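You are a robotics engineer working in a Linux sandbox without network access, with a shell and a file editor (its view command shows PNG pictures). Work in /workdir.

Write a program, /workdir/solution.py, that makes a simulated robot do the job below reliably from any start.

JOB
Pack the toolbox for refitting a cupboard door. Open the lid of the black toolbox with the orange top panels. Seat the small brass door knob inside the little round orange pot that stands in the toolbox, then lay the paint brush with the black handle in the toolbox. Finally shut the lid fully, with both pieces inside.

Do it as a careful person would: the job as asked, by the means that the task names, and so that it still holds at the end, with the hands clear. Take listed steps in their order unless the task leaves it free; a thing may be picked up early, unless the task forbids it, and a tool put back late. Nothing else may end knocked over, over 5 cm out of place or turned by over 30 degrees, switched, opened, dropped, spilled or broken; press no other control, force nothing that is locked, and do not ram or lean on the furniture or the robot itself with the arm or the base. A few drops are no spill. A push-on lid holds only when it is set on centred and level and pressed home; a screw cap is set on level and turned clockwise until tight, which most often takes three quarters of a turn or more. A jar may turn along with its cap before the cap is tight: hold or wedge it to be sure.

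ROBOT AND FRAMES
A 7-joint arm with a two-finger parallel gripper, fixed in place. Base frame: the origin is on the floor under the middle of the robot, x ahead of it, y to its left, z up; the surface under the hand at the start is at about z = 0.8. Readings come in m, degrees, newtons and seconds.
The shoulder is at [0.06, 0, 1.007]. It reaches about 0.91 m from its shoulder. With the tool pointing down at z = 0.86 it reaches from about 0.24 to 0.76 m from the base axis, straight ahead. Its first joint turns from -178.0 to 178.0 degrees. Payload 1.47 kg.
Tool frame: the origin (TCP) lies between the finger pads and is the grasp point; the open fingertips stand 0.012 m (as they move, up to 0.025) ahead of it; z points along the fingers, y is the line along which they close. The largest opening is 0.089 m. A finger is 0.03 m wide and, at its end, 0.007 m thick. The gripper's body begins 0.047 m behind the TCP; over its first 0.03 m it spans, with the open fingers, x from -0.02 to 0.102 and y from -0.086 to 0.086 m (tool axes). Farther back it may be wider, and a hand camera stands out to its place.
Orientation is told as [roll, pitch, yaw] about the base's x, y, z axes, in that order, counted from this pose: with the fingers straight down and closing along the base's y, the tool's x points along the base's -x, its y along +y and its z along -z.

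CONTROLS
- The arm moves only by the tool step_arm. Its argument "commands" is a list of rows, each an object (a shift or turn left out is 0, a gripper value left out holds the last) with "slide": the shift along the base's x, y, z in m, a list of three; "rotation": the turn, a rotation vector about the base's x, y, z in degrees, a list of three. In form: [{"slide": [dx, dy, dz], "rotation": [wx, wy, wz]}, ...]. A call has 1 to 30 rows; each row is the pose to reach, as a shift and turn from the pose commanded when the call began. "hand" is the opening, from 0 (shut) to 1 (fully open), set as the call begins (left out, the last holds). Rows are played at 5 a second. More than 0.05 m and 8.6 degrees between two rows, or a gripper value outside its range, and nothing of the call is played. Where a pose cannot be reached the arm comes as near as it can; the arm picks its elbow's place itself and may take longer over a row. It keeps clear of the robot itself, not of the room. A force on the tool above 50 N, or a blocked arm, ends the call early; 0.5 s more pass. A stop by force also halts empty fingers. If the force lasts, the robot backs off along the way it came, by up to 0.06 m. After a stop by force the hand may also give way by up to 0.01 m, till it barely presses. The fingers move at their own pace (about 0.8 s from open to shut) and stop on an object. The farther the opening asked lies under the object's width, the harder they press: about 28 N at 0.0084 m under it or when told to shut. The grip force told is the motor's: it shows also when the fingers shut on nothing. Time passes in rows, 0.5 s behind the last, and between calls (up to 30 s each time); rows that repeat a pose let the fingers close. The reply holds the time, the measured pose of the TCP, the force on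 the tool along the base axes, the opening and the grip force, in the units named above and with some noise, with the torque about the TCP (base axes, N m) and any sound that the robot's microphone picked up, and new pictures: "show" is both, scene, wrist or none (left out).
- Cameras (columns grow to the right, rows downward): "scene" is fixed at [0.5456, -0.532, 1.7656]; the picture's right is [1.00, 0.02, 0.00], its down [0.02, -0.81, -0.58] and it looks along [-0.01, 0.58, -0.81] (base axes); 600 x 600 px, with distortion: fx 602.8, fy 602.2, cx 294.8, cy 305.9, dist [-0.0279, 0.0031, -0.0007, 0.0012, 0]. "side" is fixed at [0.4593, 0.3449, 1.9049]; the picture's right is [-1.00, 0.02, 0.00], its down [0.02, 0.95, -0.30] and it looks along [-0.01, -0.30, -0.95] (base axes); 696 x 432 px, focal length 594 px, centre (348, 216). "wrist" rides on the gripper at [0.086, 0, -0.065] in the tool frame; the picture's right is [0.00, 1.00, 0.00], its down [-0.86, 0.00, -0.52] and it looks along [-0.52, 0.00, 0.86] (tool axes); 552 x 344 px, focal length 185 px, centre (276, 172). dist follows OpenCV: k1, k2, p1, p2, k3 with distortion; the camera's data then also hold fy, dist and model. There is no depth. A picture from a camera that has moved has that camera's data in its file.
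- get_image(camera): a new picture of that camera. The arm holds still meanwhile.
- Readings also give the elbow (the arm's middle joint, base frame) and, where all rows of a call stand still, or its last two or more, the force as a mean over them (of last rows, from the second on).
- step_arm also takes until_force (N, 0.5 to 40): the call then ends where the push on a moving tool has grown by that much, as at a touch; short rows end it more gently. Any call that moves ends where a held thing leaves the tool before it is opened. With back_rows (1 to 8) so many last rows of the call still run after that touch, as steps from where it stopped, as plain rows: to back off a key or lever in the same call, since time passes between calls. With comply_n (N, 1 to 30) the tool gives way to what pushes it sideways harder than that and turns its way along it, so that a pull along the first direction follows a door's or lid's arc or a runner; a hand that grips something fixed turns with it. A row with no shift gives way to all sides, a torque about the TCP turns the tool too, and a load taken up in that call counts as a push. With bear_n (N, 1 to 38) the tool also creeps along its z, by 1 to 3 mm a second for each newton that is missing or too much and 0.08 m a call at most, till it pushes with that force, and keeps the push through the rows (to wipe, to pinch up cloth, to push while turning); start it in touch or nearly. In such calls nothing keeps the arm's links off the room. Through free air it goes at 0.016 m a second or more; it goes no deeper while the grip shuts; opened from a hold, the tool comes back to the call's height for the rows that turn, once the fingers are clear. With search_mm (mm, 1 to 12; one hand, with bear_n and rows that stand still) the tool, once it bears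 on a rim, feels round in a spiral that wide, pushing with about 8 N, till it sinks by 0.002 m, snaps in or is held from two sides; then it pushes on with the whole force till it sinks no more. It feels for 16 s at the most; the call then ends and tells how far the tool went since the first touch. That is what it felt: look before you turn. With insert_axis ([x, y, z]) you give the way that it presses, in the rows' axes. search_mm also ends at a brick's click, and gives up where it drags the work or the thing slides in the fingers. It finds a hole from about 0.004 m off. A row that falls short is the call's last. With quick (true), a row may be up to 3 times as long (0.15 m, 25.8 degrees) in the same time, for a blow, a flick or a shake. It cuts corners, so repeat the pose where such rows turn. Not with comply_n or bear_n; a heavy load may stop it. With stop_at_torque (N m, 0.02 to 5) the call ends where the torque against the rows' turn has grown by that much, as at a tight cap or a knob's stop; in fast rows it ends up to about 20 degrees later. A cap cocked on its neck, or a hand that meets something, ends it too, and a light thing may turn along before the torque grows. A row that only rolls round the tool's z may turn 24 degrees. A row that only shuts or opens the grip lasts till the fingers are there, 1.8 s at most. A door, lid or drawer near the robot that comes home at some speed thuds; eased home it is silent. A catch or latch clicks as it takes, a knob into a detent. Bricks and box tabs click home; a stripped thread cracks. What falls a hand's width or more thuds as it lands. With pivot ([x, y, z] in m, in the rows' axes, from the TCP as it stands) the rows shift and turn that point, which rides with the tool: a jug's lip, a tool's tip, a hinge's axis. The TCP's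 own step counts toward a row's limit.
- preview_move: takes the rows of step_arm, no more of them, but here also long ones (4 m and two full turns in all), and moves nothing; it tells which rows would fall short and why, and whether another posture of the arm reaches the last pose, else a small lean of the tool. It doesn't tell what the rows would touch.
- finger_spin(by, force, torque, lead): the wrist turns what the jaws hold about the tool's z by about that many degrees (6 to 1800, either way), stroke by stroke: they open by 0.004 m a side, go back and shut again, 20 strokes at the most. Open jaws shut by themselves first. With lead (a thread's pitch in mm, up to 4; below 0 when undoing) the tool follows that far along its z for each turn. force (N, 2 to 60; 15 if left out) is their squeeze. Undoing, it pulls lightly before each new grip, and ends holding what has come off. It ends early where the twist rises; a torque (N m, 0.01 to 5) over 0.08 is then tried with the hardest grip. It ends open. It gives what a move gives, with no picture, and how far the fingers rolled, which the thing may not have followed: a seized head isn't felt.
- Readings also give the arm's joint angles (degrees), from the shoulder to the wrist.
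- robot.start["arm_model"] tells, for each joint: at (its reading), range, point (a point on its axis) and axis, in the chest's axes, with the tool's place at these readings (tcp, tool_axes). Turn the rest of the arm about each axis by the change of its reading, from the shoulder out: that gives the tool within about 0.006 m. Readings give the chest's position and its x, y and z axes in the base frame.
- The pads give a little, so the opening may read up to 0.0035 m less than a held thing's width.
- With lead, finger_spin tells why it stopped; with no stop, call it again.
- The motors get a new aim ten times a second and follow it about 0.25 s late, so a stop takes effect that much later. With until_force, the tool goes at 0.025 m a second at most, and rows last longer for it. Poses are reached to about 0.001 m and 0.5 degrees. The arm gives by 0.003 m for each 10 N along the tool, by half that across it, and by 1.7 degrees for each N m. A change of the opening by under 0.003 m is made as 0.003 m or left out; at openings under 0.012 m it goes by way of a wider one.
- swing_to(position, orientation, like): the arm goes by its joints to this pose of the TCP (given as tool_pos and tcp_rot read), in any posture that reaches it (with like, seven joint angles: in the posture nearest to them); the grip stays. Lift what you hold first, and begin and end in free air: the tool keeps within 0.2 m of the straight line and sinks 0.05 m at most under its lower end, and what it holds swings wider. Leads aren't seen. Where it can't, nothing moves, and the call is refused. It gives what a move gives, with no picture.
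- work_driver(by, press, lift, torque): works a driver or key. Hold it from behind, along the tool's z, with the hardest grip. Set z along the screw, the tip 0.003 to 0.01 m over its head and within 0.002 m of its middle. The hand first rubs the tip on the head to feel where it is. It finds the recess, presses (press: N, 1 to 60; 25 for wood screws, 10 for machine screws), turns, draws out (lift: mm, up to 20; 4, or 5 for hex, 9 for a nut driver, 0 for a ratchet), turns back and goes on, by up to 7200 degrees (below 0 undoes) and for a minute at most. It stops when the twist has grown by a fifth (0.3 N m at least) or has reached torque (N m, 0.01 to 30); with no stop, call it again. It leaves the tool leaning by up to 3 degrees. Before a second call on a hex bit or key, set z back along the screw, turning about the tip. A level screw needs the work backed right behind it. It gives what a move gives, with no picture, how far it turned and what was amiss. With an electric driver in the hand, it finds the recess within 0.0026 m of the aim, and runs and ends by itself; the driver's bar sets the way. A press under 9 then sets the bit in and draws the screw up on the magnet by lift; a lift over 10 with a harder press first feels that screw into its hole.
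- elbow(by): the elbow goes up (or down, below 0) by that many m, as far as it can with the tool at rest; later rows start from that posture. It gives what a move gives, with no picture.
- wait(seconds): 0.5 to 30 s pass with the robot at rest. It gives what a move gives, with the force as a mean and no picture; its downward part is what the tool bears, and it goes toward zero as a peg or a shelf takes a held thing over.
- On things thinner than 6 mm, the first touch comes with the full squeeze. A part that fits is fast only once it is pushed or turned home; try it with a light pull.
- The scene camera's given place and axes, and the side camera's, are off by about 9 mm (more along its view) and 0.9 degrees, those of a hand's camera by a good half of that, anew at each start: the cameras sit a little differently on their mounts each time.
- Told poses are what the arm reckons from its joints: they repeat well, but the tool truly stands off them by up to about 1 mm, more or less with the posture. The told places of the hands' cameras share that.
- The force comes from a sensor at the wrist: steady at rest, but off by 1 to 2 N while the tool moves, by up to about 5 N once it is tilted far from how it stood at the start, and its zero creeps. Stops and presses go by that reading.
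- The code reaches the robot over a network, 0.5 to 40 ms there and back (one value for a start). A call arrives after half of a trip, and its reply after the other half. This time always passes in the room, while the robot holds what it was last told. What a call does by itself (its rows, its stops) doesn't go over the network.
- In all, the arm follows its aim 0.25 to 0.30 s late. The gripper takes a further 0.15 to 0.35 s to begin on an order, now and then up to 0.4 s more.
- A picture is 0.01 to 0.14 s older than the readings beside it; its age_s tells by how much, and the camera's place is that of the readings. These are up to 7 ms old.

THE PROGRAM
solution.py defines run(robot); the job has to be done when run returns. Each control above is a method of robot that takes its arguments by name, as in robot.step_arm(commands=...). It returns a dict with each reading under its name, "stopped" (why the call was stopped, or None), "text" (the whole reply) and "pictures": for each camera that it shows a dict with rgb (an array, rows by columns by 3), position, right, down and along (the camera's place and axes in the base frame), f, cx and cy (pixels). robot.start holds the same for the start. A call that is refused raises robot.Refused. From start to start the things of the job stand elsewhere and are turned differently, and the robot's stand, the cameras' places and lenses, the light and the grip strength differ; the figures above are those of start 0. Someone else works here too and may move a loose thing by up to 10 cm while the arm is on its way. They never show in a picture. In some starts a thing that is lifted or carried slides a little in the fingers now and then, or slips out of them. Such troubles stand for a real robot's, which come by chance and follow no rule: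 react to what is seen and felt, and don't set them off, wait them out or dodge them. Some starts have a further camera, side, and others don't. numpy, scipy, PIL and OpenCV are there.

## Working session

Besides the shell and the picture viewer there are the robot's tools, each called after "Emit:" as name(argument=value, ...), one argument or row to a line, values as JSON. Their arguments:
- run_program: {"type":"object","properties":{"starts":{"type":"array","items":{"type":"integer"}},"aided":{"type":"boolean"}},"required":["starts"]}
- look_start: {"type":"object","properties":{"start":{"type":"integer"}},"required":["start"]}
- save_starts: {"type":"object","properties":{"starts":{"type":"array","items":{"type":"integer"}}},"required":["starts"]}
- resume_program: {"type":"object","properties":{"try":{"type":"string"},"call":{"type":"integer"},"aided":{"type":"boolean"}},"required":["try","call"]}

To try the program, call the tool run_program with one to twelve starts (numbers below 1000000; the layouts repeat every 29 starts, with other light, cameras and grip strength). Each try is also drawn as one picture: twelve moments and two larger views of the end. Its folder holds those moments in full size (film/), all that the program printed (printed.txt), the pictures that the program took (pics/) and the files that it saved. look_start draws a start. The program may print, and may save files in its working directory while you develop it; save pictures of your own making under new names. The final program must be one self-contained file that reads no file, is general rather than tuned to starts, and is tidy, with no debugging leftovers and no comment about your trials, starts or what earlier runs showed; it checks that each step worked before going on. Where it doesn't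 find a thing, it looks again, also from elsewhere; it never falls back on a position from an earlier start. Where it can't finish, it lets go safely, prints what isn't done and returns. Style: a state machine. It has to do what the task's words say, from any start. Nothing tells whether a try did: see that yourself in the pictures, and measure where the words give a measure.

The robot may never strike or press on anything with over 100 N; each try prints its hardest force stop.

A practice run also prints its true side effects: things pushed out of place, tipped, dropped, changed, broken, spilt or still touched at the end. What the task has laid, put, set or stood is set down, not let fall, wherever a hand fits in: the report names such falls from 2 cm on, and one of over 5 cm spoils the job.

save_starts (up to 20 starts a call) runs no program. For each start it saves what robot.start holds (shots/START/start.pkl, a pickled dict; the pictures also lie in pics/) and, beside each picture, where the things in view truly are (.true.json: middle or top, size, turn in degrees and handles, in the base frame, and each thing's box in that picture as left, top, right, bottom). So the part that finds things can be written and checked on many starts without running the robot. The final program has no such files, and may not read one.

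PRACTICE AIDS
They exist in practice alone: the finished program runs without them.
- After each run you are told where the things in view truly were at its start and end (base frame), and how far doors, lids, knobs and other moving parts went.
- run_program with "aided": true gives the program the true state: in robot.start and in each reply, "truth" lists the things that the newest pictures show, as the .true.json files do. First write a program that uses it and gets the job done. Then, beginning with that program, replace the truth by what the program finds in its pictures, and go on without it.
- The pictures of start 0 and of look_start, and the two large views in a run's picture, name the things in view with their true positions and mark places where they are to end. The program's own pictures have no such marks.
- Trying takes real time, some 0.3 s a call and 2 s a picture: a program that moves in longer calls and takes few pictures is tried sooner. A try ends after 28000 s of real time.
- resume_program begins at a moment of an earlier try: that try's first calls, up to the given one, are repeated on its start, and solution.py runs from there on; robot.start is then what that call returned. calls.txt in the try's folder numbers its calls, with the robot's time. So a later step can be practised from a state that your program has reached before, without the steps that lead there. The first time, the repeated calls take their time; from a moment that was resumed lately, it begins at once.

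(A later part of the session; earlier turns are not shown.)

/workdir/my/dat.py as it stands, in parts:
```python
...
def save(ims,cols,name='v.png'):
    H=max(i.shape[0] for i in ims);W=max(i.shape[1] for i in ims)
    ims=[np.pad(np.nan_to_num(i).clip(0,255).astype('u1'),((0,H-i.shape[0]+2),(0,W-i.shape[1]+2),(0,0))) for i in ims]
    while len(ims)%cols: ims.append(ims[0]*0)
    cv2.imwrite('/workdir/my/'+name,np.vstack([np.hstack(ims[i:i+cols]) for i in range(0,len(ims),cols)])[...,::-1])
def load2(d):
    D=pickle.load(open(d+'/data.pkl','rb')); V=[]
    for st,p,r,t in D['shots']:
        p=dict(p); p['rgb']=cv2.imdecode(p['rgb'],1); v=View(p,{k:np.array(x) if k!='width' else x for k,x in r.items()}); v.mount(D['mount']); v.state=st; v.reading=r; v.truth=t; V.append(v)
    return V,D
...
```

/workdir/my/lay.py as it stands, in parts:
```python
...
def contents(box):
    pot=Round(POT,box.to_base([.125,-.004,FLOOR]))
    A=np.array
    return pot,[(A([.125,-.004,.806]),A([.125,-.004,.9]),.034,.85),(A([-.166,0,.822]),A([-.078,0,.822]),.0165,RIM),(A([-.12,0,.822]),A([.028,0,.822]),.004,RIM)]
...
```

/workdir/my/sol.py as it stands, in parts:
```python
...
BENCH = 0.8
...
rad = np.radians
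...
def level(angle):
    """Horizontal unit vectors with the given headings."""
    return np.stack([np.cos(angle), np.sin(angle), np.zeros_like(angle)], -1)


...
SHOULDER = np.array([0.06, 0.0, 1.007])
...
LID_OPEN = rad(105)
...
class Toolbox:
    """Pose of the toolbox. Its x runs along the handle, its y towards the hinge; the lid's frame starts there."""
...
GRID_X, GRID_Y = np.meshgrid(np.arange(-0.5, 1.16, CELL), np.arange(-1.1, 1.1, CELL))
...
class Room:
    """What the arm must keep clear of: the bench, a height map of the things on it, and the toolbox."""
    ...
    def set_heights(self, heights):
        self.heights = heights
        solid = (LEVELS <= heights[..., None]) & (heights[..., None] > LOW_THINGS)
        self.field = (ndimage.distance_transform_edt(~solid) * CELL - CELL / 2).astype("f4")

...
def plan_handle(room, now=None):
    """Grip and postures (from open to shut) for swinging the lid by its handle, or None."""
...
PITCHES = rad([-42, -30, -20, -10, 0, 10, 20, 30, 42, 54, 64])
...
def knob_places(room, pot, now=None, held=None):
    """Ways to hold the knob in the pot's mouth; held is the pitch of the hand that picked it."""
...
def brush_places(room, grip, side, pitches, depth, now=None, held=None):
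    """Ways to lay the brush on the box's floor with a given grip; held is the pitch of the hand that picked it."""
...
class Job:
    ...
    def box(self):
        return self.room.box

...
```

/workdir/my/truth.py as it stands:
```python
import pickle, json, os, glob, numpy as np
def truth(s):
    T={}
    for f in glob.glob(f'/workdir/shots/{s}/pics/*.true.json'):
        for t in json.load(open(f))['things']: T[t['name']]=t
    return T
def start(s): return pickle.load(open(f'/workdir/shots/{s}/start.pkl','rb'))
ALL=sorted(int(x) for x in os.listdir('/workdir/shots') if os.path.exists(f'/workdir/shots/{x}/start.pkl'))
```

```bash
cd /workdir/my; cat dat.py lay.py t17.py; ls /workdir/runs; cat /workdir/runs/017_start112/log.txt | cut -c1-220 | head -150
```

```text
import pickle,glob,time,sys
from sol import *
np.set_printoptions(precision=4,suppress=True,linewidth=170)
def load(d):
    V,T=pickle.load(open(d+'/data.pkl','rb')); return [View(p,{k:np.array(v) if k!='width' else v for k,v in r.items()}) for p,r in V],T
DIRS=sorted(glob.glob('/workdir/runs/015_*'))
def save(ims,cols,name='v.png'):
    H=max(i.shape[0] for i in ims);W=max(i.shape[1] for i in ims)
    ims=[np.pad(np.nan_to_num(i).clip(0,255).astype('u1'),((0,H-i.shape[0]+2),(0,W-i.shape[1]+2),(0,0))) for i in ims]
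    while len(ims)%cols: ims.append(ims[0]*0)
    cv2.imwrite('/workdir/my/'+name,np.vstack([np.hstack(ims[i:i+cols]) for i in range(0,len(ims),cols)])[...,::-1])
def load2(d):
    D=pickle.load(open(d+'/data.pkl','rb')); V=[]
    for st,p,r,t in D['shots']:
        p=dict(p); p['rgb']=cv2.imdecode(p['rgb'],1); v=View(p,{k:np.array(x) if k!='width' else x for k,x in r.items()}); v.mount(D['mount']); v.state=st; v.reading=r; v.truth=t; V.append(v)
    return V,D
def truths(V):
    T={}
    for v in V:
        for t in v.truth or []:
            T.setdefault(t['name'],[])
            if not any(np.linalg.norm(np.subtract(u['centre'],t['centre']))<.02 for u in T[t['name']]): T[t['name']].append(t)
    return T
def runs(n): return sorted(glob.glob('/workdir/runs/%03d_*'%n))
from dat import *
import truth
def contents(box):
    pot=Round(POT,box.to_base([.125,-.004,FLOOR]))
    A=np.array
    return pot,[(A([.125,-.004,.806]),A([.125,-.004,.9]),.034,.85),(A([-.166,0,.822]),A([-.078,0,.822]),.0165,RIM),(A([-.12,0,.822]),A([.028,0,.822]),.004,RIM)]
DATA={}
for d in sorted(glob.glob('/workdir/runs/01[6-9]_*')): DATA.setdefault(int(d.split('start')[1])%29,d)
import os
def bench(s):
    f='/tmp/bench%d.pkl'%s
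    if not os.path.exists(f):
        V,D=load2(DATA[s]); pickle.dump(Bench([v for v in V if v.state=='survey'][:19],Toolbox(*D.get('home',D['box'])),D['grey']),open(f,'wb'))
    return pickle.load(open(f,'rb'))
def layout(s):
    T=truth.truth(s); tb=T['toolbox']; box=Toolbox(*tb['centre'][:2],rad(tb['yaw'])); room=Room(); room.box=box
    knob=Round(KNOB,[*T['cupboard knob']['centre'][:2],BENCH])
    import json
    B=[t for f in glob.glob(f'/workdir/shots/{s}/pics/*.true.json') for t in json.load(open(f))['things'] if t['name']=='paint brush'][0]
    brush=Brush([*B['centre'][:2],BENCH],rad(B['yaw']))
    if s in DATA:
        h=bench(s).heights.copy(); h[np.linalg.norm(GRID-knob.place,axis=-1)<.04]=BENCH
    else: h=np.where(GRID_RADIUS>1.4,.9,BENCH)
    room.set_heights(h)
    return room,knob,brush
from lay import *
dg=lambda x:int(round(np.degrees(x)))
for s in (map(int,sys.argv[1:]) if sys.argv[1:] else range(29)):
    room,knob,brush=layout(s); box=room.box; box.lid=LID_OPEN; pot,room.contents=contents(box); t=time.time()
    KP=knob_places(room,pot); K=knob_picks(room,knob,None,KP); o='%2d%s '%(s,'m' if s in DATA else ' ')
    o+='knob pick '+('NONE' if not K else 'p%d c%.1f'%(dg(K[0].pitch),K[0].cost))
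    KP=knob_places(room,pot,None,K[0].pitch if K else 0); o+=' place '+('NONE' if not KP else 'p%d tilt %d c%.1f'%(dg(KP[0].pitch),dg(np.arccos(-KP[0].axes[2,2])),KP[0].cost)); t1=time.time()-t
    B=brush_picks(room,brush,None,[])
    o+=' | brush pick '+('NONE' if not B else 'g%.3f s%d p%d r%d d%.4f c%.1f'%(B[0].grip,dg(B[0].side),dg(B[0].pitch),dg(np.arcsin(B[0].axes[2,1])),B[0].depth,B[0].cost-9))
    if B:
        b=B[0]; P=brush_places(room,b.grip,b.side,b.pitch+rad([0,-10,10,-20,20]),b.depth,None,b.pitch)
        o+=' place '+('NONE' if not P else 'bed %s %d p%d r%d c%.1f'%(np.round(P[0].bed[:2]*1000),dg(P[0].bed[3]),dg(P[0].pitch),dg(np.arcsin(P[0].axes[2,1])),P[0].cost))
    print(o,'%.1f %.1fs'%(t1,time.time()-t),flush=True)
003_start17
004_start5
005_start2
006_start0
006_start1
006_start10
006_start11
006_start12
006_start13
006_start14
006_start2
006_start4
006_start6
006_start8
006_start9
007_start14
008_start17
009_start17
010_start60
011_start17
012_start17
013_start46
014_start17
015_start29
015_start30
015_start32
015_start37
015_start39
015_start40
015_start47
015_start50
015_start54
015_start56
016_start59
016_start61
016_start62
016_start63
016_start64
016_start65
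016_start67
016_start68
016_start69
016_start70
016_start71
016_start72
017_start102
017_start103
017_start107
017_start109
017_start112
017_start113
017_start114
017_start115
STATE survey
  #3 photo 0
  #6 photo 1
  #9 photo 2
  #11 photo 3
  #13 photo 4
  #15 photo 5
  #17 photo 6
  #20 photo 7
  #22 photo 8
  #24 photo 9
  #26 photo 10
  #28 photo 11
  #30 photo 12
  #32 photo 13
  #34 photo 14
  #36 photo 15
  #38 photo 16
  #40 photo 17
  #42 photo 18
  #45 photo 19
  #47 photo 20
STATE open_lid
grip [  0.   0. -15.   0.   0.] 0.14365928928946087
  #48 t52 step_arm 1 {'hand': 0.303} [ 0.528 -0.158  1.142] w0.0268 F [ 0.1 -0.2  0.3] 
  #51 photo 21
in place True
  #52 t56 step_arm 2 {'until_force': 10} [ 0.615 -0.17   0.99 ] w0.0268 F [ 0.3 -0.2  0.4] 
  #53 t58 step_arm 1 {'hand': 0.124} [ 0.614 -0.17   0.99 ] w0.0156 F [2.7 0.6 0.3] 
  #54 t70 step_arm 20 {'until_force': 22} [0.448 0.019 1.037] w0.0160 F [-0.7  1.3  1.8] 
  #55 t71 step_arm 1 {'hand': 0.303} [0.449 0.019 1.037] w0.0264 F [ 0.1 -0.3  0.7] 
  #56 t72 step_arm 2 {} [0.433 0.05  1.028] w0.0264 F [ 0.  -0.6  0.6] 
  #57 photo 22
in place True
STATE inspect
  #61 t81 step_arm 1 {'hand': 1.0} [ 0.562 -0.16   1.02 ] w0.0888 F [ 0.2 -0.1  0.2] 
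  #62 photo 23
  #64 photo 24
pot [ 0.126 -0.003  0.806] True knob share 0.0 brush [None, None]
STATE fetch_knob
  #67 photo 25
  #69 t88 step_arm 1 {'hand': 0.629} [ 0.546 -0.627  0.932] w0.0560 F [ 0.  -0.2  0.2] 
  #70 photo 26
knob [ 0.56  -0.651  0.8  ] [ 0.559 -0.648  0.8  ] pitch 29.999999999999996
  #71 t93 step_arm 3 {'until_force': 6} [ 0.555 -0.641  0.844] w0.0560 F [ 0.2 -0.1  0.4] 
  #72 t94 step_arm 1 {'hand': 0.0} [ 0.555 -0.641  0.844] w0.0320 F [ 0.  -0.1  0.1] 
  #73 t96 step_arm 6 {} [ 0.546 -0.626  0.932] w0.0320 F [ 0.  -0.3 -0.5] 
STATE seat_knob
  #76 photo 27
pot [ 0.688 -0.07   0.806] [ 0.689 -0.073  0.806] pitch 20.0
  #77 t106 step_arm 3 {'until_force': 8} [ 0.688 -0.073  0.915] w0.0316 F [-0.1  0.2 -0.2] 
  #78 t109 step_arm 13 {'until_force': 4} [ 0.688 -0.074  0.877] w0.0316 F [ 0.  -0.1 -0.1] 
short of place [ 0.    -0.    -0.003]
  #79 t110 step_arm 1 {'hand': 0.427} [ 0.688 -0.074  0.877] w0.0376 F [ 0.  -0.1  0.3] 
  #80 t112 step_arm 5 {} [ 0.688 -0.074  1.004] w0.0376 F [ 0.1  0.1 -0.1] 
STATE inspect
  #82 t116 step_arm 1 {'hand': 1.0} [ 0.562 -0.273  1.02 ] w0.0884 F [ 0.2 -0.1  0.2] 
  #83 photo 28
  #85 photo 29
pot [ 0.125 -0.007  0.806] True knob share 0.9971838 brush [None, None]
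STATE fetch_brush
  #87 photo 30
  #90 t127 step_arm 1 {'hand': 0.382} [ 0.677 -0.445  0.922] w0.0335 F [-0.1  0.   0.2] 
  #91 photo 31
brush [ 0.677 -0.474  0.8  ] 235.89381416040408 True -0.035 3.141592653589793 [10. 16.] -0.001219432948568
  #92 t131 step_arm 3 {'until_force': 6} [ 0.688 -0.446  0.833] w0.0335 F [-0.1  0.   0.4] 
  #93 t132 step_arm 1 {'hand': 0.0} [ 0.689 -0.445  0.835] w0.0212 F [0.  0.1 2.7] 
  #94 t134 step_arm 6 {} [ 0.68  -0.445  0.901] w0.0000 F [-0.3 -0.1  0.1] stopped in row 5: the held thing left the tool; the commanded pose is now the measured one
STATE lay_brush
  #98 photo 32
bed [-0.025  0.044  0.806  0.   ] [10. 14.]
  #99 t146 step_arm 4 {'until_force': 8} [ 0.524 -0.158  0.879] w0.0000 F [0.1 0.1 0.5] 
  #100 t149 step_arm 13 {'until_force': 4} [ 0.524 -0.158  0.841] w0.0000 F [0.  0.  0.5] 
short of place [-0.    -0.    -0.003]
  #101 t151 step_arm 1 {'hand': 0.303} [ 0.524 -0.159  0.842] w0.0268 F [0.  0.1 0.3] 
  #102 t152 step_arm 5 {} [ 0.524 -0.159  0.99 ] w0.0268 F [ 0.  -0.2  0.4] 
STATE inspect
  #105 t156 step_arm 1 {'hand': 1.0} [ 0.586 -0.184  1.02 ] w0.0888 F [0.2 0.1 0.4] 
  #106 photo 33
  #108 photo 34
pot [ 0.125 -0.004  0.806] True knob share 1.0 brush [None, None]
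STATE fetch_brush
  #111 photo 35
  #114 t168 step_arm 1 {'hand': 0.382} [ 0.68  -0.437  0.92 ] w0.0341 F [0.  0.2 0.4] 
  #115 photo 36
brush [ 0.678 -0.475  0.8  ] 240.89381416040408 True -0.035 3.141592653589793 [ 0. 16.] 0.0014038156429756524
  #116 t172 step_arm 3 {'until_force': 6} [ 0.69  -0.441  0.831] w0.0341 F [-0.1  0.1  0.4] 
  #117 t174 step_arm 1 {'hand': 0.0} [ 0.689 -0.441  0.831] w0.0220 F [0.  0.2 1. ] 
  #118 t175 step_arm 6 {} [ 0.68  -0.436  0.92 ] w0.0212 F [-0.1  0.  -0.5] 
STATE lay_brush
  #122 photo 37
bed [-0.025  0.052  0.806  0.   ] [ 0. 21.]
  #123 t187 step_arm 4 {'until_force': 8} [ 0.517 -0.156  0.878] w0.0208 F [ 0.1  0.1 -0.3] 
  #124 t190 step_arm 13 {'until_force': 4} [ 0.518 -0.157  0.842] w0.0208 F [-0.2  0.3  1.6] 
short of place [ 0.     0.    -0.001]
  #125 t191 step_arm 1 {'hand': 0.303} [ 0.518 -0.157  0.841] w0.0268 F [ 0.1 -0.1  0.5] 
  #126 t193 step_arm 5 {} [ 0.517 -0.157  0.989] w0.0268 F [0.1 0.1 0. ] 
STATE inspect
  #128 t196 step_arm 1 {'hand': 1.0} [ 0.562 -0.161  1.02 ] w0.0884 F [-0.1  0.1  0.4] 
  #129 photo 38
  #131 photo 39
pot [ 0.13  -0.006  0.806] True knob share 0.9969845 brush [array([-0.026,  0.052,  0.806]), array([-0.026,  0.052,  0.806])]
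```

```bash
cd /workdir/runs; ls 017_start112; cat 017_start112/printed.txt | tail -20; for d in 017_*; do echo == $d; grep -v "photo" $d/log.txt | grep -E "in place|short of|share|heard|stopped|^brush|^knob|^bed|^grip|REFUSED|^pot" | cut -c1-200; done
```

```text
calls.txt
data.pkl
film
film.png
log.txt
pics
printed.txt
solution.py
287 s real, 198 sim
== 017_start102
grip [  0. 180.  42.   0.   0.] 0.6054387240155021
in place True
in place True
pot [ 0.124 -0.007  0.806] True knob share 0.0 brush [None, None]
knob [ 0.785 -0.24   0.8  ] [ 0.785 -0.239  0.8  ] pitch 20.0
pot [ 0.248 -0.27   0.806] [ 0.249 -0.271  0.806] pitch 10.0
short of place [-0.     0.    -0.003]
pot [ 0.127 -0.009  0.806] True knob share 0.9928275 brush [None, None]
brush [ 0.569 -0.082  0.8  ] 136.85638325622386 True -0.035 3.141592653589793 [20.  0.] 0.0019896908933383526
bed [-0.025  0.044  0.806  0.   ] [20. 14.]
  #102 t153 step_arm 13 {'until_force': 4} [ 0.402 -0.369  0.84 ] w0.0200 F [0.3 0.5 0. ] stopped in row 13: the force on the tool changed by as much as was asked; the commanded pose now lies on the r
short of place [ 0.001 -0.001  0.001]
pot [ 0.126 -0.008  0.806] True knob share 1.0 brush [array([-0.026,  0.047,  0.806]), array([-0.025,  0.048,  0.806])]
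in place True
in place True
== 017_start103
grip [ 0.  0. 42.  0.  0.] 0.4926045900962026
in place True
in place True
pot [ 0.127 -0.006  0.806] True knob share 0.0 brush [None, None]
knob [ 0.887 -0.215  0.8  ] [ 0.887 -0.215  0.8  ] pitch 42.0
pot [ 0.327 -0.518  0.806] [ 0.329 -0.514  0.806] pitch 20.0
short of place [ 0.001  0.001 -0.003]
pot [ 0.126 -0.001  0.806] True knob share 0.7039323 brush [None, None]
brush [ 0.569 -0.08   0.8  ] 136.85638325622386 True -0.035 3.141592653589793 [10.  0.] 0.004463081572573242
bed [-0.025 -0.052  0.806  0.   ] [ 10. -21.]
  #108 t164 step_arm 13 {'until_force': 4} [ 0.275 -0.338  0.84 ] w0.0200 F [-0.1  0.5  0.7] stopped in row 13: the force on the tool changed by as much as was asked; the commanded pose now lies on th
short of place [ 0. -0.  0.]
pot [ 0.126 -0.001  0.806] True knob share 0.69551224 brush [array([-0.025, -0.051,  0.806]), array([-0.025, -0.051,  0.806])]
in place True
in place True
== 017_start107
grip [  0. 180.   0.   0.   0.] 0.0789531583023077
in place True
in place True
pot [ 0.126 -0.007  0.806] True knob share 0.0 brush [None, None]
knob [ 0.893 -0.18   0.8  ] [ 0.894 -0.18   0.8  ] pitch 42.0
pot [ 0.266 -0.242  0.806] [ 0.265 -0.243  0.806] pitch 20.0
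short of place [-0.    -0.    -0.003]
pot [ 0.127 -0.013  0.806] True knob share 0.9836282 brush [None, None]
brush [ 0.569 -0.081  0.8  ] 136.78762832080818 True -0.035 3.141592653589793 [20.  0.] 0.0019896908933383513
bed [-0.025  0.044  0.806  0.   ] [20. 14.]
  #100 t141 step_arm 13 {'until_force': 4} [ 0.311 -0.421  0.84 ] w0.0200 F [ 0.2  0.  -0.3] stopped in row 13: the force on the tool changed by as much as was asked; the commanded pose now lies on th
short of place [ 0. -0.  0.]
pot [ 0.127 -0.012  0.806] True knob share 0.984642 brush [array([-0.024,  0.045,  0.806]), array([-0.025,  0.045,  0.806])]
in place True
in place True
== 017_start109
grip [  0. 180.  42.   0.   0.] 0.5706185579508034
in place True
in place True
pot [ 0.124 -0.006  0.806] True knob share 0.0 brush [None, None]
knob [ 0.944 -0.122  0.8  ] [ 0.945 -0.122  0.8  ] pitch 54.0
  #78 swing_to REFUSED it found no way there; nothing moved
pot [ 0.211 -0.25   0.806] [ 0.209 -0.25   0.806] pitch 29.999999999999996
short of place [ 0.    -0.    -0.003]
pot [ 0.119 -0.013  0.806] True knob share 1.0 brush [None, None]
brush [ 0.604 -0.046  0.8  ] 136.85638325622386 True -0.035 3.141592653589793 [10.  0.] 0.004463081572573242
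bed [-0.025  0.044  0.806  0.   ] [10. 14.]
  #106 t162 step_arm 13 {'until_force': 4} [ 0.388 -0.307  0.839] w0.0200 F [-0.6 -0.3  0. ] stopped in row 13: the force on the tool changed by as much as was asked; the commanded pose now lies on th
short of place [ 0.    -0.     0.001]
pot [ 0.118 -0.013  0.806] True knob share 0.97471994 brush [array([-0.026,  0.045,  0.806]), array([-0.025,  0.045,  0.806])]
  #118 swing_to REFUSED it found no way there; nothing moved
in place True
in place True
== 017_start112
grip [  0.   0. -15.   0.   0.] 0.14365928928946087
in place True
in place True
pot [ 0.126 -0.003  0.806] True knob share 0.0 brush [None, None]
knob [ 0.56  -0.651  0.8  ] [ 0.559 -0.648  0.8  ] pitch 29.999999999999996
pot [ 0.688 -0.07   0.806] [ 0.689 -0.073  0.806] pitch 20.0
short of place [ 0.    -0.    -0.003]
pot [ 0.125 -0.007  0.806] True knob share 0.9971838 brush [None, None]
brush [ 0.677 -0.474  0.8  ] 235.89381416040408 True -0.035 3.141592653589793 [10. 16.] -0.001219432948568
  #94 t134 step_arm 6 {} [ 0.68  -0.445  0.901] w0.0000 F [-0.3 -0.1  0.1] stopped in row 5: the held thing left the tool; the commanded pose is now the measured one
bed [-0.025  0.044  0.806  0.   ] [10. 14.]
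short of place [-0.    -0.    -0.003]
pot [ 0.125 -0.004  0.806] True knob share 1.0 brush [None, None]
brush [ 0.678 -0.475  0.8  ] 240.89381416040408 True -0.035 3.141592653589793 [ 0. 16.] 0.0014038156429756524
bed [-0.025  0.052  0.806  0.   ] [ 0. 21.]
short of place [ 0.     0.    -0.001]
pot [ 0.13  -0.006  0.806] True knob share 0.9969845 brush [array([-0.026,  0.052,  0.806]), array([-0.026,  0.052,  0.806])]
== 017_start113
grip [  0. 180.  30. -25. -20.] 0.36978939279957
in place True
in place True
pot [ 0.127 -0.006  0.806] True knob share 0.0 brush [None, None]
knob [0.332 0.3   0.8  ] [0.332 0.302 0.8  ] pitch 10.0
pot [ 0.718 -0.006  0.806] [ 0.717 -0.007  0.806] pitch 10.0
short of place [-0.     0.    -0.003]
pot [ 0.129 -0.008  0.806] True knob share 0.8992537 brush [None, None]
brush [ 0.454 -0.041  0.8  ] 271.78762832080815 True -0.06 0.0 [20.  0.] 0.0019896908933383513
bed [-0.025  0.044  0.806  3.019] [20.  7.]
short of place [ 0.     0.001 -0.   ]
pot [ 0.129 -0.008  0.806] True knob share 0.902028 brush [array([-0.025,  0.044,  0.806]), None]
  #112 swing_to REFUSED it found no way there; nothing moved
in place True
  #118 t177 step_arm 30 {'until_force': 22} [ 0.839 -0.007  0.989] w0.0160 F [-1.8  2.5  0.9]  heard: thud
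in place True
== 017_start114
grip [ 0.  0. 30.  0. 20.] 0.3327207318013443
in place True
in place True
pot [ 0.125 -0.007  0.806] True knob share 1.4555901e-19 brush [None, None]
== 017_start115
grip [ 0.  0. 15.  0.  0.] 0.07273393805269024
in place True
in place True
pot [ 0.124 -0.005  0.806] True knob share 0.0 brush [None, None]
knob [ 0.687 -0.605  0.8  ] [ 0.688 -0.605  0.8  ] pitch 42.0
pot [0.734 0.005 0.806] [0.736 0.004 0.806] pitch 20.0
short of place [-0.     0.    -0.003]
pot [ 0.126 -0.006  0.806] True knob share 0.87723106 brush [None, None]
brush [ 0.84  -0.285  0.8  ] 46.35598842296797 True -0.035 0.0 [30. 16.] -0.007039267359115186
bed [0.    0.048 0.806 0.122] [ 30. -14.]
  #98 t147 step_arm 13 {'until_force': 4} [0.557 0.016 0.846] w0.0200 F [-0.3  0.5  0.8] stopped in row 13: the force on the tool changed by as much as was asked; the commanded pose now lies on the ro
short of place [ 0.001 -0.     0.   ]
pot [ 0.124 -0.006  0.806] True knob share 0.80318147 brush [None, None]
```

```bash
cd /workdir/my; nproc; cat > t23.py <<'EOF'
from lay import *
from multiprocessing import Pool
def one(a):
    r,ph=a; room=Room(); room.set_heights(np.full(GRID_X.shape,BENCH)); az=rad(-30)
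    c=SHOULDER+r*level(np.array(az)); box=Toolbox(c[0],c[1],az+rad(ph)-np.pi/2); room.box=box
    t=time.time(); p=plan_handle(room); t1=time.time()-t
    box.lid=LID_OPEN; pot,room.contents=contents(box); t=time.time()
    KP=knob_places(room,pot); t2=time.time()-t; t=time.time()
    BP=brush_places(room,-.035,0,PITCHES,.004)+brush_places(room,-.035,np.pi,PITCHES,.004); t3=time.time()-t
    return (9 if p is None else p[2], KP[0].cost if KP else 9, min([m.cost for m in BP]+[9]),t1,t2,t3)
R=np.arange(.35,.86,.05); PH=np.arange(-180,180,15)
if __name__=='__main__':
    with Pool(3) as P: O=np.array(P.map(one,[(r,p) for r in R for p in PH])).reshape(len(R),len(PH),-1)
    pickle.dump(O,open('tab.pkl','wb'))
    for k,n in enumerate(['lid','pot','bed']):
        print(n,O[...,3+k].mean()); print('    ',' '.join('%4d'%p for p in PH))
        for r,row in zip(R,O[...,k]): print('%.2f'%r,' '.join('   -' if x==9 else '%4.1f'%x for x in row))
EOF
OMP_NUM_THREADS=1 OPENBLAS_NUM_THREADS=1 timeout 550 python t23.py
```

```text
2
lid 0.22772648749929486
     -180 -165 -150 -135 -120 -105  -90  -75  -60  -45  -30  -15    0   15   30   45   60   75   90  105  120  135  150  165
0.35    -  0.8  0.4  0.6  0.5  0.0  0.2  0.1  0.3  0.6  0.7  1.5    -  1.5  0.7  0.7  0.6  0.3  0.1  0.0  0.0  0.1  0.1  0.4
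0.40  1.8  0.4  0.1  0.3  0.1  0.0  0.0  0.1  0.3  0.5  1.1    -    -    -  1.1  0.5  0.4  0.2  0.1  0.0  0.0  0.0  0.1  0.4
0.45  1.1  0.4  0.1  0.0  0.0  0.0  0.0  0.2  0.4  0.6  1.6    -    -    -  1.6  0.6  0.4  0.2  0.1  0.0  0.0  0.0  0.1  0.4
0.50  1.3  0.3  0.0  0.0  0.0  0.0  0.0  0.1  0.4  1.0    -    -    -    -    -  1.0  0.4  0.2  0.1  0.0  0.0  0.0  0.0  0.3
0.55  1.0  0.2  0.0  0.0  0.0  0.0  0.0  0.3  0.4  1.7    -    -    -    -    -  1.7  0.4  0.3  0.1  0.0  0.0  0.0  0.0  0.2
0.60  0.6  0.3  0.0  0.0  0.0  0.0  0.1  0.3  1.0    -    -    -    -    -    -    -  1.0  0.3  0.1  0.0  0.0  0.0  0.0  0.3
0.65  0.4  0.3  0.2  0.0  0.0  0.0  0.1  0.5  1.3    -    -    -    -    -    -    -  1.3  0.5  0.1  0.0  0.0  0.0  0.2  0.3
0.70  0.3  0.2  0.2  0.2  0.0  0.0  0.3  0.6    -    -    -    -    -    -    -    -    -  0.6  0.3  0.0  0.0  0.2  0.2  0.2
0.75  0.3  0.2  0.2  0.2  0.1  0.1  0.3  1.2    -    -    -    -    -    -    -    -    -  1.2  0.3  0.1  0.1  0.2  0.2  0.2
0.80  0.7  0.4  0.4  0.3  0.3  0.2  0.5    -    -    -    -    -    -    -    -    -    -    -  0.5  0.2  0.3  0.3  0.4  0.4
0.85    -    -  1.0  1.6  0.5  0.4  1.0    -    -    -    -    -    -    -    -    -    -    -  1.0  0.4  0.5  1.6  1.0    -
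pot 0.14056245576251636
     -180 -165 -150 -135 -120 -105  -90  -75  -60  -45  -30  -15    0   15   30   45   60   75   90  105  120  135  150  165
0.35  0.1  0.1  0.1  0.1  0.1  0.2  0.2  0.2  0.2  0.1  0.1  0.1  0.1  0.1  0.1  0.1  0.1  0.1  0.1  0.1  0.2  0.2  0.1  0.1
0.40  0.1  0.1  0.1  0.1  0.1  0.1  0.1  0.1  0.1  0.1  0.1  0.1  0.1  0.1  0.1  0.1  0.1  0.1  0.1  0.1  0.1  0.1  0.1  0.1
0.45  0.1  0.1  0.1  0.1  0.1  0.1  0.1  0.1  0.1  0.1  0.1  0.1  0.1  0.1  0.1  0.1  0.1  0.1  0.1  0.1  0.1  0.1  0.1  0.1
0.50  0.1  0.1  0.1  0.1  0.1  0.1  0.1  0.1  0.1  0.1  0.1  0.1  0.1  0.1  0.1  0.1  0.1  0.1  0.1  0.1  0.1  0.1  0.1  0.1
0.55  0.1  0.1  0.1  0.1  0.1  0.1  0.1  0.1  0.1  0.1  0.1  0.1  0.1  0.1  0.1  0.1  0.1  0.1  0.1  0.1  0.1  0.1  0.1  0.2
0.60  0.7  0.2  0.1  0.1  0.1  0.1  0.1  0.1  0.1  0.1  0.1  0.1  0.1  0.1  0.1  0.1  0.1  0.2  0.2  0.2  0.1  0.3  2.5    -
0.65    -  0.9  0.2  0.1  0.1  0.1  0.1  0.1  0.1  0.1  0.1  0.1  0.1  0.1  0.2  0.2  0.2  0.3  0.4  0.4  0.4  1.0    -    -
0.70    -    -  0.4  0.1  0.1  0.1  0.1  0.1  0.1  0.1  0.1  0.1  0.1  0.2  0.3  0.4  0.5  0.8  0.8  0.8  0.9  2.0    -    -
0.75    -    -  0.7  0.2  0.1  0.1  0.1  0.1  0.1  0.1  0.1  0.2  0.2  0.4  0.7  0.8  1.0  1.5  1.3  1.4  1.9    -    -    -
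0.80    -    -    -  0.3  0.1  0.1  0.1  0.1  0.1  0.1  0.2  0.4  0.6  1.3  1.8  2.7    -    -    -    -    -    -    -    -
0.85    -    -    -  1.1  0.3  0.2  0.2  0.2  0.2  0.2  0.6  1.0    -    -    -    -    -    -    -    -    -    -    -    -
bed 0.7283489189364694
     -180 -165 -150 -135 -120 -105  -90  -75  -60  -45  -30  -15    0   15   30   45   60   75   90  105  120  135  150  165
0.35  0.4  0.4  0.4  0.5  0.4  0.4  0.4  0.4  0.4  0.4  0.4  0.4  0.4  0.4  0.4  0.4  0.4  0.4  0.4  0.4  0.5  0.4  0.4  0.4
0.40  0.4  0.4  0.4  0.4  0.4  0.4  0.4  0.4  0.4  0.4  0.4  0.4  0.4  0.4  0.4  0.4  0.4  0.4  0.4  0.4  0.4  0.4  0.4  0.4
0.45  0.4  0.4  0.4  0.4  0.4  0.4  0.4  0.4  0.4  0.4  0.4  0.4  0.4  0.4  0.4  0.4  0.4  0.4  0.4  0.4  0.4  0.4  0.4  0.4
0.50  0.6  0.6  0.4  0.4  0.4  0.4  0.4  0.4  0.4  0.4  0.4  0.4  0.4  0.4  0.4  0.4  0.4  0.4  0.4  0.4  0.4  0.4  0.4  0.5
0.55  1.8  1.2  0.6  0.4  0.4  0.4  0.4  0.4  0.4  0.4  0.4  0.4  0.4  0.4  0.4  0.4  0.4  0.4  0.4  0.4  0.4  0.4  0.5  1.2
0.60    -    -  1.1  0.5  0.4  0.4  0.4  0.4  0.4  0.4  0.4  0.4  0.4  0.4  0.4  0.4  0.4  0.4  0.4  0.4  0.4  0.4  1.1    -
0.65    -    -  1.1  0.6  0.5  0.4  0.4  0.4  0.4  0.4  0.4  0.4  0.4  0.4  0.4  0.4  0.4  0.4  0.4  0.4  0.4  0.6  1.1    -
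0.70    -    -  1.2  0.6  0.5  0.4  0.4  0.4  0.4  0.4  0.4  0.4  0.4  0.4  0.4  0.4  0.4  0.4  0.4  0.4  0.6  0.7  1.1    -
0.75    -    -  1.9  0.8  0.6  0.5  0.5  0.5  0.5  0.5  0.6  0.7  1.4  0.8  0.5  0.5  0.5  0.6  0.6  0.6  0.6  0.8  1.3    -
0.80    -    -    -  1.7  0.8  0.6  0.6  0.6  0.6  0.7  1.0    -    -    -  0.9  0.7  0.7  0.6  0.7  0.7  0.7  1.2    -    -
0.85    -    -    -    -  1.6  1.0  0.8  0.8  1.2    -    -    -    -    -    -  2.4  1.1  0.8  0.9  1.0  1.5    -    -    -
```

Emit:
run_program(
  starts=[116,124,133,134,135,137,139,140,118],
  aided=true,
)

```text
start 116: the program ran to its end; ended at 45 s after 47 calls; force stops 0; side effects: none; picture: runs/018_start116/film.png
truly, at the start (base frame, m): toolbox lid middle [0.685, -0.025, 0.935], turned to -0.0 degrees (shut 0.0, open 105.0); cupboard knob middle [0.334, 0.272, 0.817], turned 109.0 degrees; paint brush middle [0.455, -0.041, 0.808], turned -88.0 degrees; toolbox middle [0.685, -0.025, 0.857], turned -90.0 degrees
truly, at the end (base frame, m): toolbox lid middle [0.685, -0.025, 0.935], turned to -0.0 degrees (shut 0.0, open 105.0); cupboard knob middle [0.334, 0.272, 0.817], turned 109.0 degrees; paint brush middle [0.455, -0.041, 0.808], turned -88.0 degrees; toolbox middle [0.685, -0.025, 0.857], turned -90.0 degrees; paint brush middle [0.52, -0.051, 0.808], turned -93.0 degrees; paper strip middle [0.493, -0.03, 0.8], its own corners [[0.561, 0.14, 0.8], [0.426, 0.14, 0.8], [0.425, -0.2, 0.8], [0.56, -0.2, 0.8]], 100% lying open; ultrasonic bath start button middle [0.77, 0.313, 0.881], slid to -0.0 (shut 0.0, open 0.004)
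truly, parts that move: toolbox lid turns from 0 (shut) to 105 (open) degrees: -0 at the start, -0 to -0 on the way, -0 at the end; ultrasonic bath start button slides from 0 (shut) to 4 (open) mm: -0 at the start, -0 to -0 on the way, -0 at the end
no plan
65 s real, 45 sim

start 124: the program ran to its end; ended at 42 s after 46 calls; force stops 0; side effects: none; picture: runs/018_start124/film.png
truly, at the start (base frame, m): toolbox lid middle [0.315, -0.351, 0.935], turned to -0.0 degrees (shut 0.0, open 105.0); cupboard knob middle [0.898, -0.183, 0.817], turned -135.0 degrees; paint brush middle [0.606, -0.114, 0.808], turned 132.0 degrees; toolbox middle [0.315, -0.351, 0.857], turned -167.0 degrees
truly, at the end (base frame, m): toolbox lid middle [0.315, -0.351, 0.935], turned to -0.0 degrees (shut 0.0, open 105.0); cupboard knob middle [0.898, -0.183, 0.817], turned -135.0 degrees; paint brush middle [0.606, -0.114, 0.808], turned 132.0 degrees; toolbox middle [0.315, -0.351, 0.857], turned -167.0 degrees; paint brush middle [0.515, -0.12, 0.808], turned 132.0 degrees; ultrasonic bath start button middle [0.596, -0.554, 0.881], slid to -0.0 (shut 0.0, open 0.004); paper strip middle [0.549, -0.115, 0.8], its own corners [[0.622, -0.283, 0.8], [0.717, -0.188, 0.8], [0.477, 0.053, 0.8], [0.381, -0.043, 0.8]], 100% lying open
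truly, parts that move: toolbox lid turns from 0 (shut) to 105 (open) degrees: -0 at the start, -0 to -0 on the way, -0 at the end; ultrasonic bath start button slides from 0 (shut) to 4 (open) mm: -0 at the start, -0 to -0 on the way, -0 at the end
no plan
64 s real, 42 sim

start 133: the program ran to its end; ended at 47 s after 47 calls; force stops 0; side effects: none; picture: runs/018_start133/film.png
truly, at the start (base frame, m): toolbox lid middle [0.495, 0.003, 0.935], turned to -0.0 degrees (shut 0.0, open 105.0); cupboard knob middle [0.814, 0.458, 0.817], turned 165.0 degrees; paint brush middle [0.459, 0.345, 0.808], turned -178.0 degrees; toolbox middle [0.495, 0.003, 0.857], turned -97.0 degrees
truly, at the end (base frame, m): toolbox lid middle [0.495, 0.003, 0.935], turned to -0.0 degrees (shut 0.0, open 105.0); cupboard knob middle [0.814, 0.458, 0.817], turned 165.0 degrees; paint brush middle [0.459, 0.345, 0.808], turned -178.0 degrees; toolbox middle [0.495, 0.003, 0.857], turned -97.0 degrees
truly, parts that move: toolbox lid turns from 0 (shut) to 105 (open) degrees: -0 at the start, -0 to -0 on the way, -0 at the end; ultrasonic bath start button slides from 0 (shut) to 4 (open) mm: -0 at the start, -0 to -0 on the way, -0 at the end
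no plan
68 s real, 47 sim

start 134: the program ran to its end; ended at 135 s after 93 calls; force stops 0; side effects: none; picture: runs/018_start134/film.png
truly, at the start (base frame, m): toolbox lid middle [0.438, 0.185, 0.935], turned to -0.0 degrees (shut 0.0, open 105.0); cupboard knob middle [0.815, -0.212, 0.817], turned -126.0 degrees; back box middle [0.368, 0.289, 0.828], turned 36.0 degrees; paint brush middle [0.795, 0.191, 0.808], turned 92.0 degrees; toolbox middle [0.438, 0.185, 0.857], turned 126.0 degrees
truly, at the end (base frame, m): toolbox lid middle [0.308, 0.089, 1.022], turned to 105.0 degrees (shut 0.0, open 105.0); cupboard knob middle [0.803, -0.257, 0.815], turned 178.0 degrees; back box middle [0.368, 0.288, 0.828], turned 36.0 degrees; paint brush middle [0.795, 0.191, 0.808], turned 92.0 degrees; toolbox middle [0.438, 0.185, 0.857], turned 126.0 degrees; finished tray middle [0.73, -0.26, 0.82], turned 90.0 degrees; ultrasonic bath start button middle [0.48, -0.163, 0.881], slid to -0.0 (shut 0.0, open 0.004); ultrasonic bath middle [0.47, -0.245, 0.855], turned 90.0 degrees; fuse tester switch middle [0.518, -0.435, 0.855], turned to -0.0 degrees (shut 0.0, open 56.0); cartridge fuse middle [0.735, -0.52, 0.807], turned 96.0 degrees; cartridge fuse middle [0.665, -0.52, 0.807], turned 97.0 degrees; cartridge fuse middle [0.7, -0.53, 0.807], turned 93.0 degrees; cartridge fuse middle [0.63, -0.53, 0.807], turned 96.0 degrees; fuse tester middle [0.49, -0.48, 0.823], turned 90.0 degrees; stirring stick middle [0.91, 0.045, 0.803], turned 71.0 degrees; stirring stick middle [0.946, 0.033, 0.803], turned 71.0 degrees
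truly, parts that move: toolbox lid turns from 0 (shut) to 105 (open) degrees: -0 at the start, -0 to 105 on the way, 105 at the end; ultrasonic bath start button slides from 0 (shut) to 4 (open) mm: -0 at the start, -0 to -0 on the way, -0 at the end; hot air station switch turns from 0 (shut) to 56 (open) degrees: -0 at the start, -0 to -0 on the way, -0 at the end; hot air station heat dial turns from 0 (shut) to 180 (open) degrees: 0 at the start, 0 to 0 on the way, 0 at the end; fuse tester switch turns from 0 (shut) to 56 (open) degrees: -0 at the start, -0 to -0 on the way, -0 at the end
fetch_knob the knob was not found
198 s real, 135 sim

start 135: the program ran to its end; ended at 130 s after 94 calls; force stops 0; side effects: none; picture: runs/018_start135/film.png
truly, at the start (base frame, m): toolbox lid middle [0.513, 0.119, 0.935], turned to -0.0 degrees (shut 0.0, open 105.0); cupboard knob middle [0.819, -0.157, 0.817], turned -163.0 degrees; back box middle [0.531, 0.243, 0.828], turned -6.0 degrees; paint brush middle [0.799, 0.287, 0.808], turned -85.0 degrees; toolbox middle [0.513, 0.119, 0.857], turned 84.0 degrees; ultrasonic bath start button middle [0.48, -0.163, 0.881], slid to -0.0 (shut 0.0, open 0.004); cross screwdriver middle [0.506, 0.049, 0.821], turned 84.0 degrees; ultrasonic bath middle [0.47, -0.245, 0.855], turned 90.0 degrees
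truly, at the end (base frame, m): toolbox lid middle [0.352, 0.136, 1.022], turned to 105.0 degrees (shut 0.0, open 105.0); cupboard knob middle [0.54, 0.235, 0.827], turned -45.0 degrees; back box middle [0.535, 0.242, 0.828], turned -8.0 degrees; paint brush middle [0.799, 0.287, 0.808], turned -85.0 degrees; toolbox middle [0.513, 0.119, 0.857], turned 84.0 degrees; paint brush middle [0.73, 0.201, 0.808], turned 87.0 degrees; paper strip middle [0.757, 0.18, 0.8], its own corners [[0.689, 0.01, 0.8], [0.824, 0.01, 0.8], [0.825, 0.35, 0.8], [0.69, 0.35, 0.8]], 100% lying open; paint kettle middle [0.933, 0.27, 0.843], turned 0.0 degrees; cross screwdriver middle [0.505, 0.049, 0.821], turned 84.0 degrees; stirring stick middle [0.91, 0.045, 0.803], turned 71.0 degrees; paper sheet middle [0.935, 0.075, 0.8], its own corners [[0.863, -0.042, 0.8], [1.049, -0.003, 0.8], [1.008, 0.192, 0.8], [0.822, 0.153, 0.801]], 100% lying open; stirring stick middle [0.946, 0.033, 0.803], turned 71.0 degrees; stirring stick middle [0.982, 0.021, 0.803], turned 73.0 degrees
truly, parts that move: toolbox lid turns from 0 (shut) to 105 (open) degrees: -0 at the start, -0 to 105 on the way, 105 at the end; ultrasonic bath start button slides from 0 (shut) to 4 (open) mm: -0 at the start, -0 to -0 on the way, -0 at the end; hot air station switch turns from 0 (shut) to 56 (open) degrees: -0 at the start, -0 to -0 on the way, -0 at the end; hot air station heat dial turns from 0 (shut) to 180 (open) degrees: 0 at the start, 0 to 0 on the way, 0 at the end; fuse tester switch turns from 0 (shut) to 56 (open) degrees: -0 at the start, -0 to -0 on the way, -0 at the end
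fetch_brush the brush is out of reach
223 s real, 130 sim

start 137: the program ran to its end; ended at 47 s after 50 calls; force stops 0; side effects: none; picture: runs/018_start137/film.png
truly, at the start (base frame, m): toolbox lid middle [0.754, -0.003, 0.935], turned to -0.0 degrees (shut 0.0, open 105.0); cupboard knob middle [0.269, 0.261, 0.817], turned -33.0 degrees; paint brush middle [0.446, 0.044, 0.808], turned 96.0 degrees; toolbox middle [0.754, -0.003, 0.857], turned -103.0 degrees; paint kettle middle [0.317, -0.12, 0.843], turned 180.0 degrees; paper sheet middle [0.315, 0.075, 0.8], its own corners [[0.387, 0.192, 0.8], [0.201, 0.153, 0.8], [0.242, -0.043, 0.8], [0.428, -0.003, 0.801]], 100% lying open; stirring stick middle [0.34, 0.105, 0.803], turned -109.0 degrees; paper strip middle [0.493, -0.03, 0.8], its own corners [[0.561, 0.14, 0.8], [0.426, 0.14, 0.8], [0.425, -0.2, 0.8], [0.56, -0.2, 0.8]], 100% lying open; paint brush middle [0.52, -0.051, 0.808], turned -93.0 degrees
truly, at the end (base frame, m): toolbox lid middle [0.754, -0.003, 0.935], turned to -0.0 degrees (shut 0.0, open 105.0); cupboard knob middle [0.269, 0.261, 0.817], turned -33.0 degrees; paint brush middle [0.446, 0.044, 0.808], turned 96.0 degrees; toolbox middle [0.754, -0.003, 0.857], turned -103.0 degrees; paint brush middle [0.52, -0.051, 0.808], turned -93.0 degrees; paper strip middle [0.493, -0.03, 0.8], its own corners [[0.561, 0.14, 0.8], [0.426, 0.14, 0.8], [0.425, -0.2, 0.8], [0.56, -0.2, 0.8]], 100% lying open
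truly, parts that move: toolbox lid turns from 0 (shut) to 105 (open) degrees: -0 at the start, -0 to -0 on the way, -0 at the end; ultrasonic bath start button slides from 0 (shut) to 4 (open) mm: -0 at the start, -0 to -0 on the way, -0 at the end
no plan
68 s real, 47 sim

start 139: the program ran to its end; ended at 47 s after 48 calls; force stops 0; side effects: none; picture: runs/018_start139/film.png
truly, at the start (base frame, m): toolbox lid middle [0.45, 0.17, 0.935], turned to -0.0 degrees (shut 0.0, open 105.0); cupboard knob middle [0.84, -0.208, 0.817], turned 32.0 degrees; paint brush middle [0.795, 0.191, 0.808], turned 92.0 degrees; toolbox middle [0.45, 0.17, 0.857], turned -45.0 degrees; ultrasonic bath start button middle [0.48, -0.163, 0.881], slid to -0.0 (shut 0.0, open 0.004); ultrasonic bath plug middle [0.292, -0.32, 0.93], turned 90.0 degrees; ultrasonic bath middle [0.47, -0.245, 0.855], turned 90.0 degrees; ultrasonic bath cord middle [0.343, -0.308, 0.827]
truly, at the end (base frame, m): toolbox lid middle [0.45, 0.17, 0.935], turned to -0.0 degrees (shut 0.0, open 105.0); cupboard knob middle [0.84, -0.208, 0.817], turned 32.0 degrees; paint brush middle [0.795, 0.191, 0.808], turned 92.0 degrees; toolbox middle [0.45, 0.17, 0.857], turned -45.0 degrees; ultrasonic bath start button middle [0.48, -0.163, 0.881], slid to -0.0 (shut 0.0, open 0.004)
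truly, parts that move: toolbox lid turns from 0 (shut) to 105 (open) degrees: -0 at the start, -0 to -0 on the way, -0 at the end; ultrasonic bath start button slides from 0 (shut) to 4 (open) mm: -0 at the start, -0 to -0 on the way, -0 at the end; fuse tester switch turns from 0 (shut) to 56 (open) degrees: -0 at the start, -0 to -0 on the way, -0 at the end; hot air station switch turns from 0 (shut) to 56 (open) degrees: -0 at the start, -0 to -0 on the way, -0 at the end; hot air station heat dial turns from 0 (shut) to 180 (open) degrees: 0 at the start, 0 to 0 on the way, 0 at the end
no plan
69 s real, 47 sim

start 140: the program ran to its end; ended at 101 s after 76 calls; force stops 0; side effects: cupboard knob is still touched; picture: runs/018_start140/film.png
truly, at the start (base frame, m): toolbox lid middle [0.802, 0.044, 0.935], turned to -0.0 degrees (shut 0.0, open 105.0); cupboard knob middle [0.259, 0.253, 0.817], turned -155.0 degrees; paint brush middle [0.455, -0.041, 0.808], turned -88.0 degrees; toolbox middle [0.802, 0.044, 0.857], turned 102.0 degrees; paint kettle middle [0.317, -0.12, 0.843], turned 180.0 degrees
truly, at the end (base frame, m): toolbox lid middle [0.638, 0.009, 1.022], turned to 105.0 degrees (shut 0.0, open 105.0); cupboard knob middle [0.264, 0.256, 0.907], turned -156.0 degrees; back box middle [0.775, 0.166, 0.828], turned 12.0 degrees; paint brush middle [0.455, -0.041, 0.808], turned -88.0 degrees; toolbox middle [0.796, 0.042, 0.857], turned 102.0 degrees; stirring stick middle [0.268, 0.129, 0.803], turned -107.0 degrees; stirring stick middle [0.304, 0.117, 0.803], turned -109.0 degrees; stirring stick middle [0.34, 0.105, 0.803], turned -109.0 degrees; paper sheet middle [0.315, 0.075, 0.8], its own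 corners [[0.387, 0.192, 0.8], [0.201, 0.153, 0.8], [0.242, -0.043, 0.8], [0.428, -0.003, 0.801]], 100% lying open; finished tray middle [0.52, 0.41, 0.82], turned -90.0 degrees; paper strip middle [0.493, -0.03, 0.8], its own corners [[0.561, 0.14, 0.8], [0.426, 0.14, 0.8], [0.425, -0.2, 0.8], [0.56, -0.2, 0.8]], 100% lying open; paint kettle middle [0.317, -0.12, 0.843], turned 180.0 degrees; paint brush middle [0.52, -0.051, 0.808], turned -93.0 degrees
truly, parts that move: toolbox lid turns from 0 (shut) to 105 (open) degrees: -0 at the start, -0 to 105 on the way, 105 at the end; ultrasonic bath start button slides from 0 (shut) to 4 (open) mm: -0 at the start, -0 to -0 on the way, -0 at the end; fuse tester switch turns from 0 (shut) to 56 (open) degrees: -0 at the start, -0 to -0 on the way, -0 at the end
seat_knob the pot is out of reach
161 s real, 101 sim

start 118: the program ran to its end; ended at 102 s after 75 calls; force stops 0; side effects: cupboard knob is still touched; picture: runs/018_start118/film.png
truly, at the start (base frame, m): toolbox lid middle [0.543, -0.103, 0.935], turned to -0.0 degrees (shut 0.0, open 105.0); cupboard knob middle [0.741, 0.47, 0.817], turned -3.0 degrees; paint brush middle [0.459, 0.345, 0.808], turned -178.0 degrees; toolbox middle [0.543, -0.103, 0.857], turned -5.0 degrees
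truly, at the end (base frame, m): toolbox lid middle [0.558, 0.058, 1.022], turned to 105.0 degrees (shut 0.0, open 105.0); cupboard knob middle [0.716, 0.47, 0.903], turned -2.0 degrees; paint brush middle [0.459, 0.345, 0.808], turned -178.0 degrees; toolbox middle [0.543, -0.102, 0.857], turned -5.0 degrees; stirring stick middle [0.617, 0.496, 0.803], turned 161.0 degrees; stirring stick middle [0.629, 0.532, 0.803], turned 163.0 degrees; stirring stick middle [0.605, 0.46, 0.803], turned 161.0 degrees; paper sheet middle [0.575, 0.485, 0.8], its own corners [[0.692, 0.413, 0.8], [0.653, 0.599, 0.8], [0.457, 0.558, 0.8], [0.497, 0.372, 0.801]], 100% lying open; finished tray middle [0.91, 0.28, 0.82], turned -180.0 degrees; paper strip middle [0.47, 0.307, 0.8], its own corners [[0.64, 0.239, 0.8], [0.64, 0.374, 0.8], [0.3, 0.375, 0.8], [0.3, 0.24, 0.8]], 100% lying open; paint kettle middle [0.38, 0.483, 0.843], turned 90.0 degrees; paint brush middle [0.449, 0.28, 0.808], turned 177.0 degrees
truly, parts that move: toolbox lid turns from 0 (shut) to 105 (open) degrees: -0 at the start, -0 to 105 on the way, 105 at the end; ultrasonic bath start button slides from 0 (shut) to 4 (open) mm: -0 at the start, -0 to -0 on the way, -0 at the end; fourth black table door turns from 0 (shut) to 110 (open) degrees: 0 at the start, 0 to 0 on the way, 0 at the end
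seat_knob the pot is out of reach
154 s real, 102 sim
```

```bash
cd /workdir/runs; grep -v photo 018_start134/log.txt | tail -22 | cut -c1-220; cd ../my; python - <<'EOF'
from dat import *
V,D=load2('/workdir/runs/018_start134')
for i,v in enumerate(V):
    if v.state!='survey':
        k=[t for t in v.truth or [] if t['name']=='cupboard knob']
        print(i,v.state,[ (t['centre'],t.get('size')) for t in k])
save([v.rgb for v in V[-6:]],3)
EOF
```

```text
  #59 t75 step_arm 2 {} [0.244 0.026 1.066] w0.0262 F [-2.1 -0.1 -0.6] 
in place True
STATE inspect
  #65 t86 step_arm 1 {'hand': 1.0} [0.444 0.15  1.02 ] w0.0885 F [-0.1 -0.2 -0.2] 
pot [ 0.126 -0.003  0.806] True knob share 0.0 brush [None, None]
STATE fetch_knob
  #74 t99 step_arm 1 {'hand': 0.629} [ 0.796 -0.214  0.935] w0.0555 F [-0.3  0.  -0.3] 
knob [ 0.814 -0.215  0.8  ] [ 0.813 -0.214  0.8  ] pitch 20.0
  #76 t103 step_arm 3 {'until_force': 6} [ 0.807 -0.213  0.846] w0.0555 F [-0.1 -0.5 -0.3] 
  #77 t104 step_arm 1 {'hand': 0.0} [ 0.807 -0.214  0.846] w0.0319 F [ 0.1 -0.4 -0.4] 
  #78 t106 step_arm 6 {} [ 0.795 -0.214  0.932] w0.0000 F [-0.3  0.2 -0.7] stopped in row 6: the held thing left the tool; the commanded pose is now the measured one
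STATE seat_knob
pot [0.366 0.288 0.806] [0.37  0.289 0.806] pitch 10.0
  #83 t117 step_arm 3 {'until_force': 8} [0.368 0.286 0.914] w0.0000 F [0.5 0.  0.2] 
  #84 t120 step_arm 13 {'until_force': 4} [0.368 0.286 0.875] w0.0000 F [0.4 0.6 0. ] 
short of place [ 0.    -0.001 -0.003]
  #85 t122 step_arm 1 {'hand': 0.427} [0.368 0.286 0.875] w0.0380 F [0.6 0.5 0.2] 
  #86 t124 step_arm 5 {} [0.367 0.287 1.004] w0.0380 F [ 0.6  0.1 -0.6] 
STATE inspect
  #88 t129 step_arm 1 {'hand': 1.0} [0.532 0.062 1.02 ] w0.0889 F [ 0.3 -0.1  0. ] 
pot [ 0.125 -0.006  0.806] True knob share 1.7251238e-20 brush [None, None]
STATE fetch_knob
21 open_lid [([0.815, -0.212, 0.817], [0.032, 0.03, 0.035])]
22 open_lid [([0.815, -0.212, 0.817], [0.032, 0.03, 0.035])]
23 inspect [([0.815, -0.212, 0.817], [0.032, 0.03, 0.035])]
24 inspect [([0.815, -0.212, 0.817], [0.032, 0.03, 0.035])]
25 fetch_knob [([0.815, -0.212, 0.817], [0.032, 0.03, 0.035])]
26 fetch_knob [([0.815, -0.212, 0.817], [0.032, 0.03, 0.035])]
27 seat_knob [([0.803, -0.257, 0.815], [0.032, 0.03, 0.035])]
28 inspect [([0.803, -0.257, 0.815], [0.032, 0.03, 0.035])]
29 inspect [([0.803, -0.257, 0.815], [0.032, 0.03, 0.035])]
30 fetch_knob [([0.803, -0.257, 0.815], [0.032, 0.03, 0.035])]
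```

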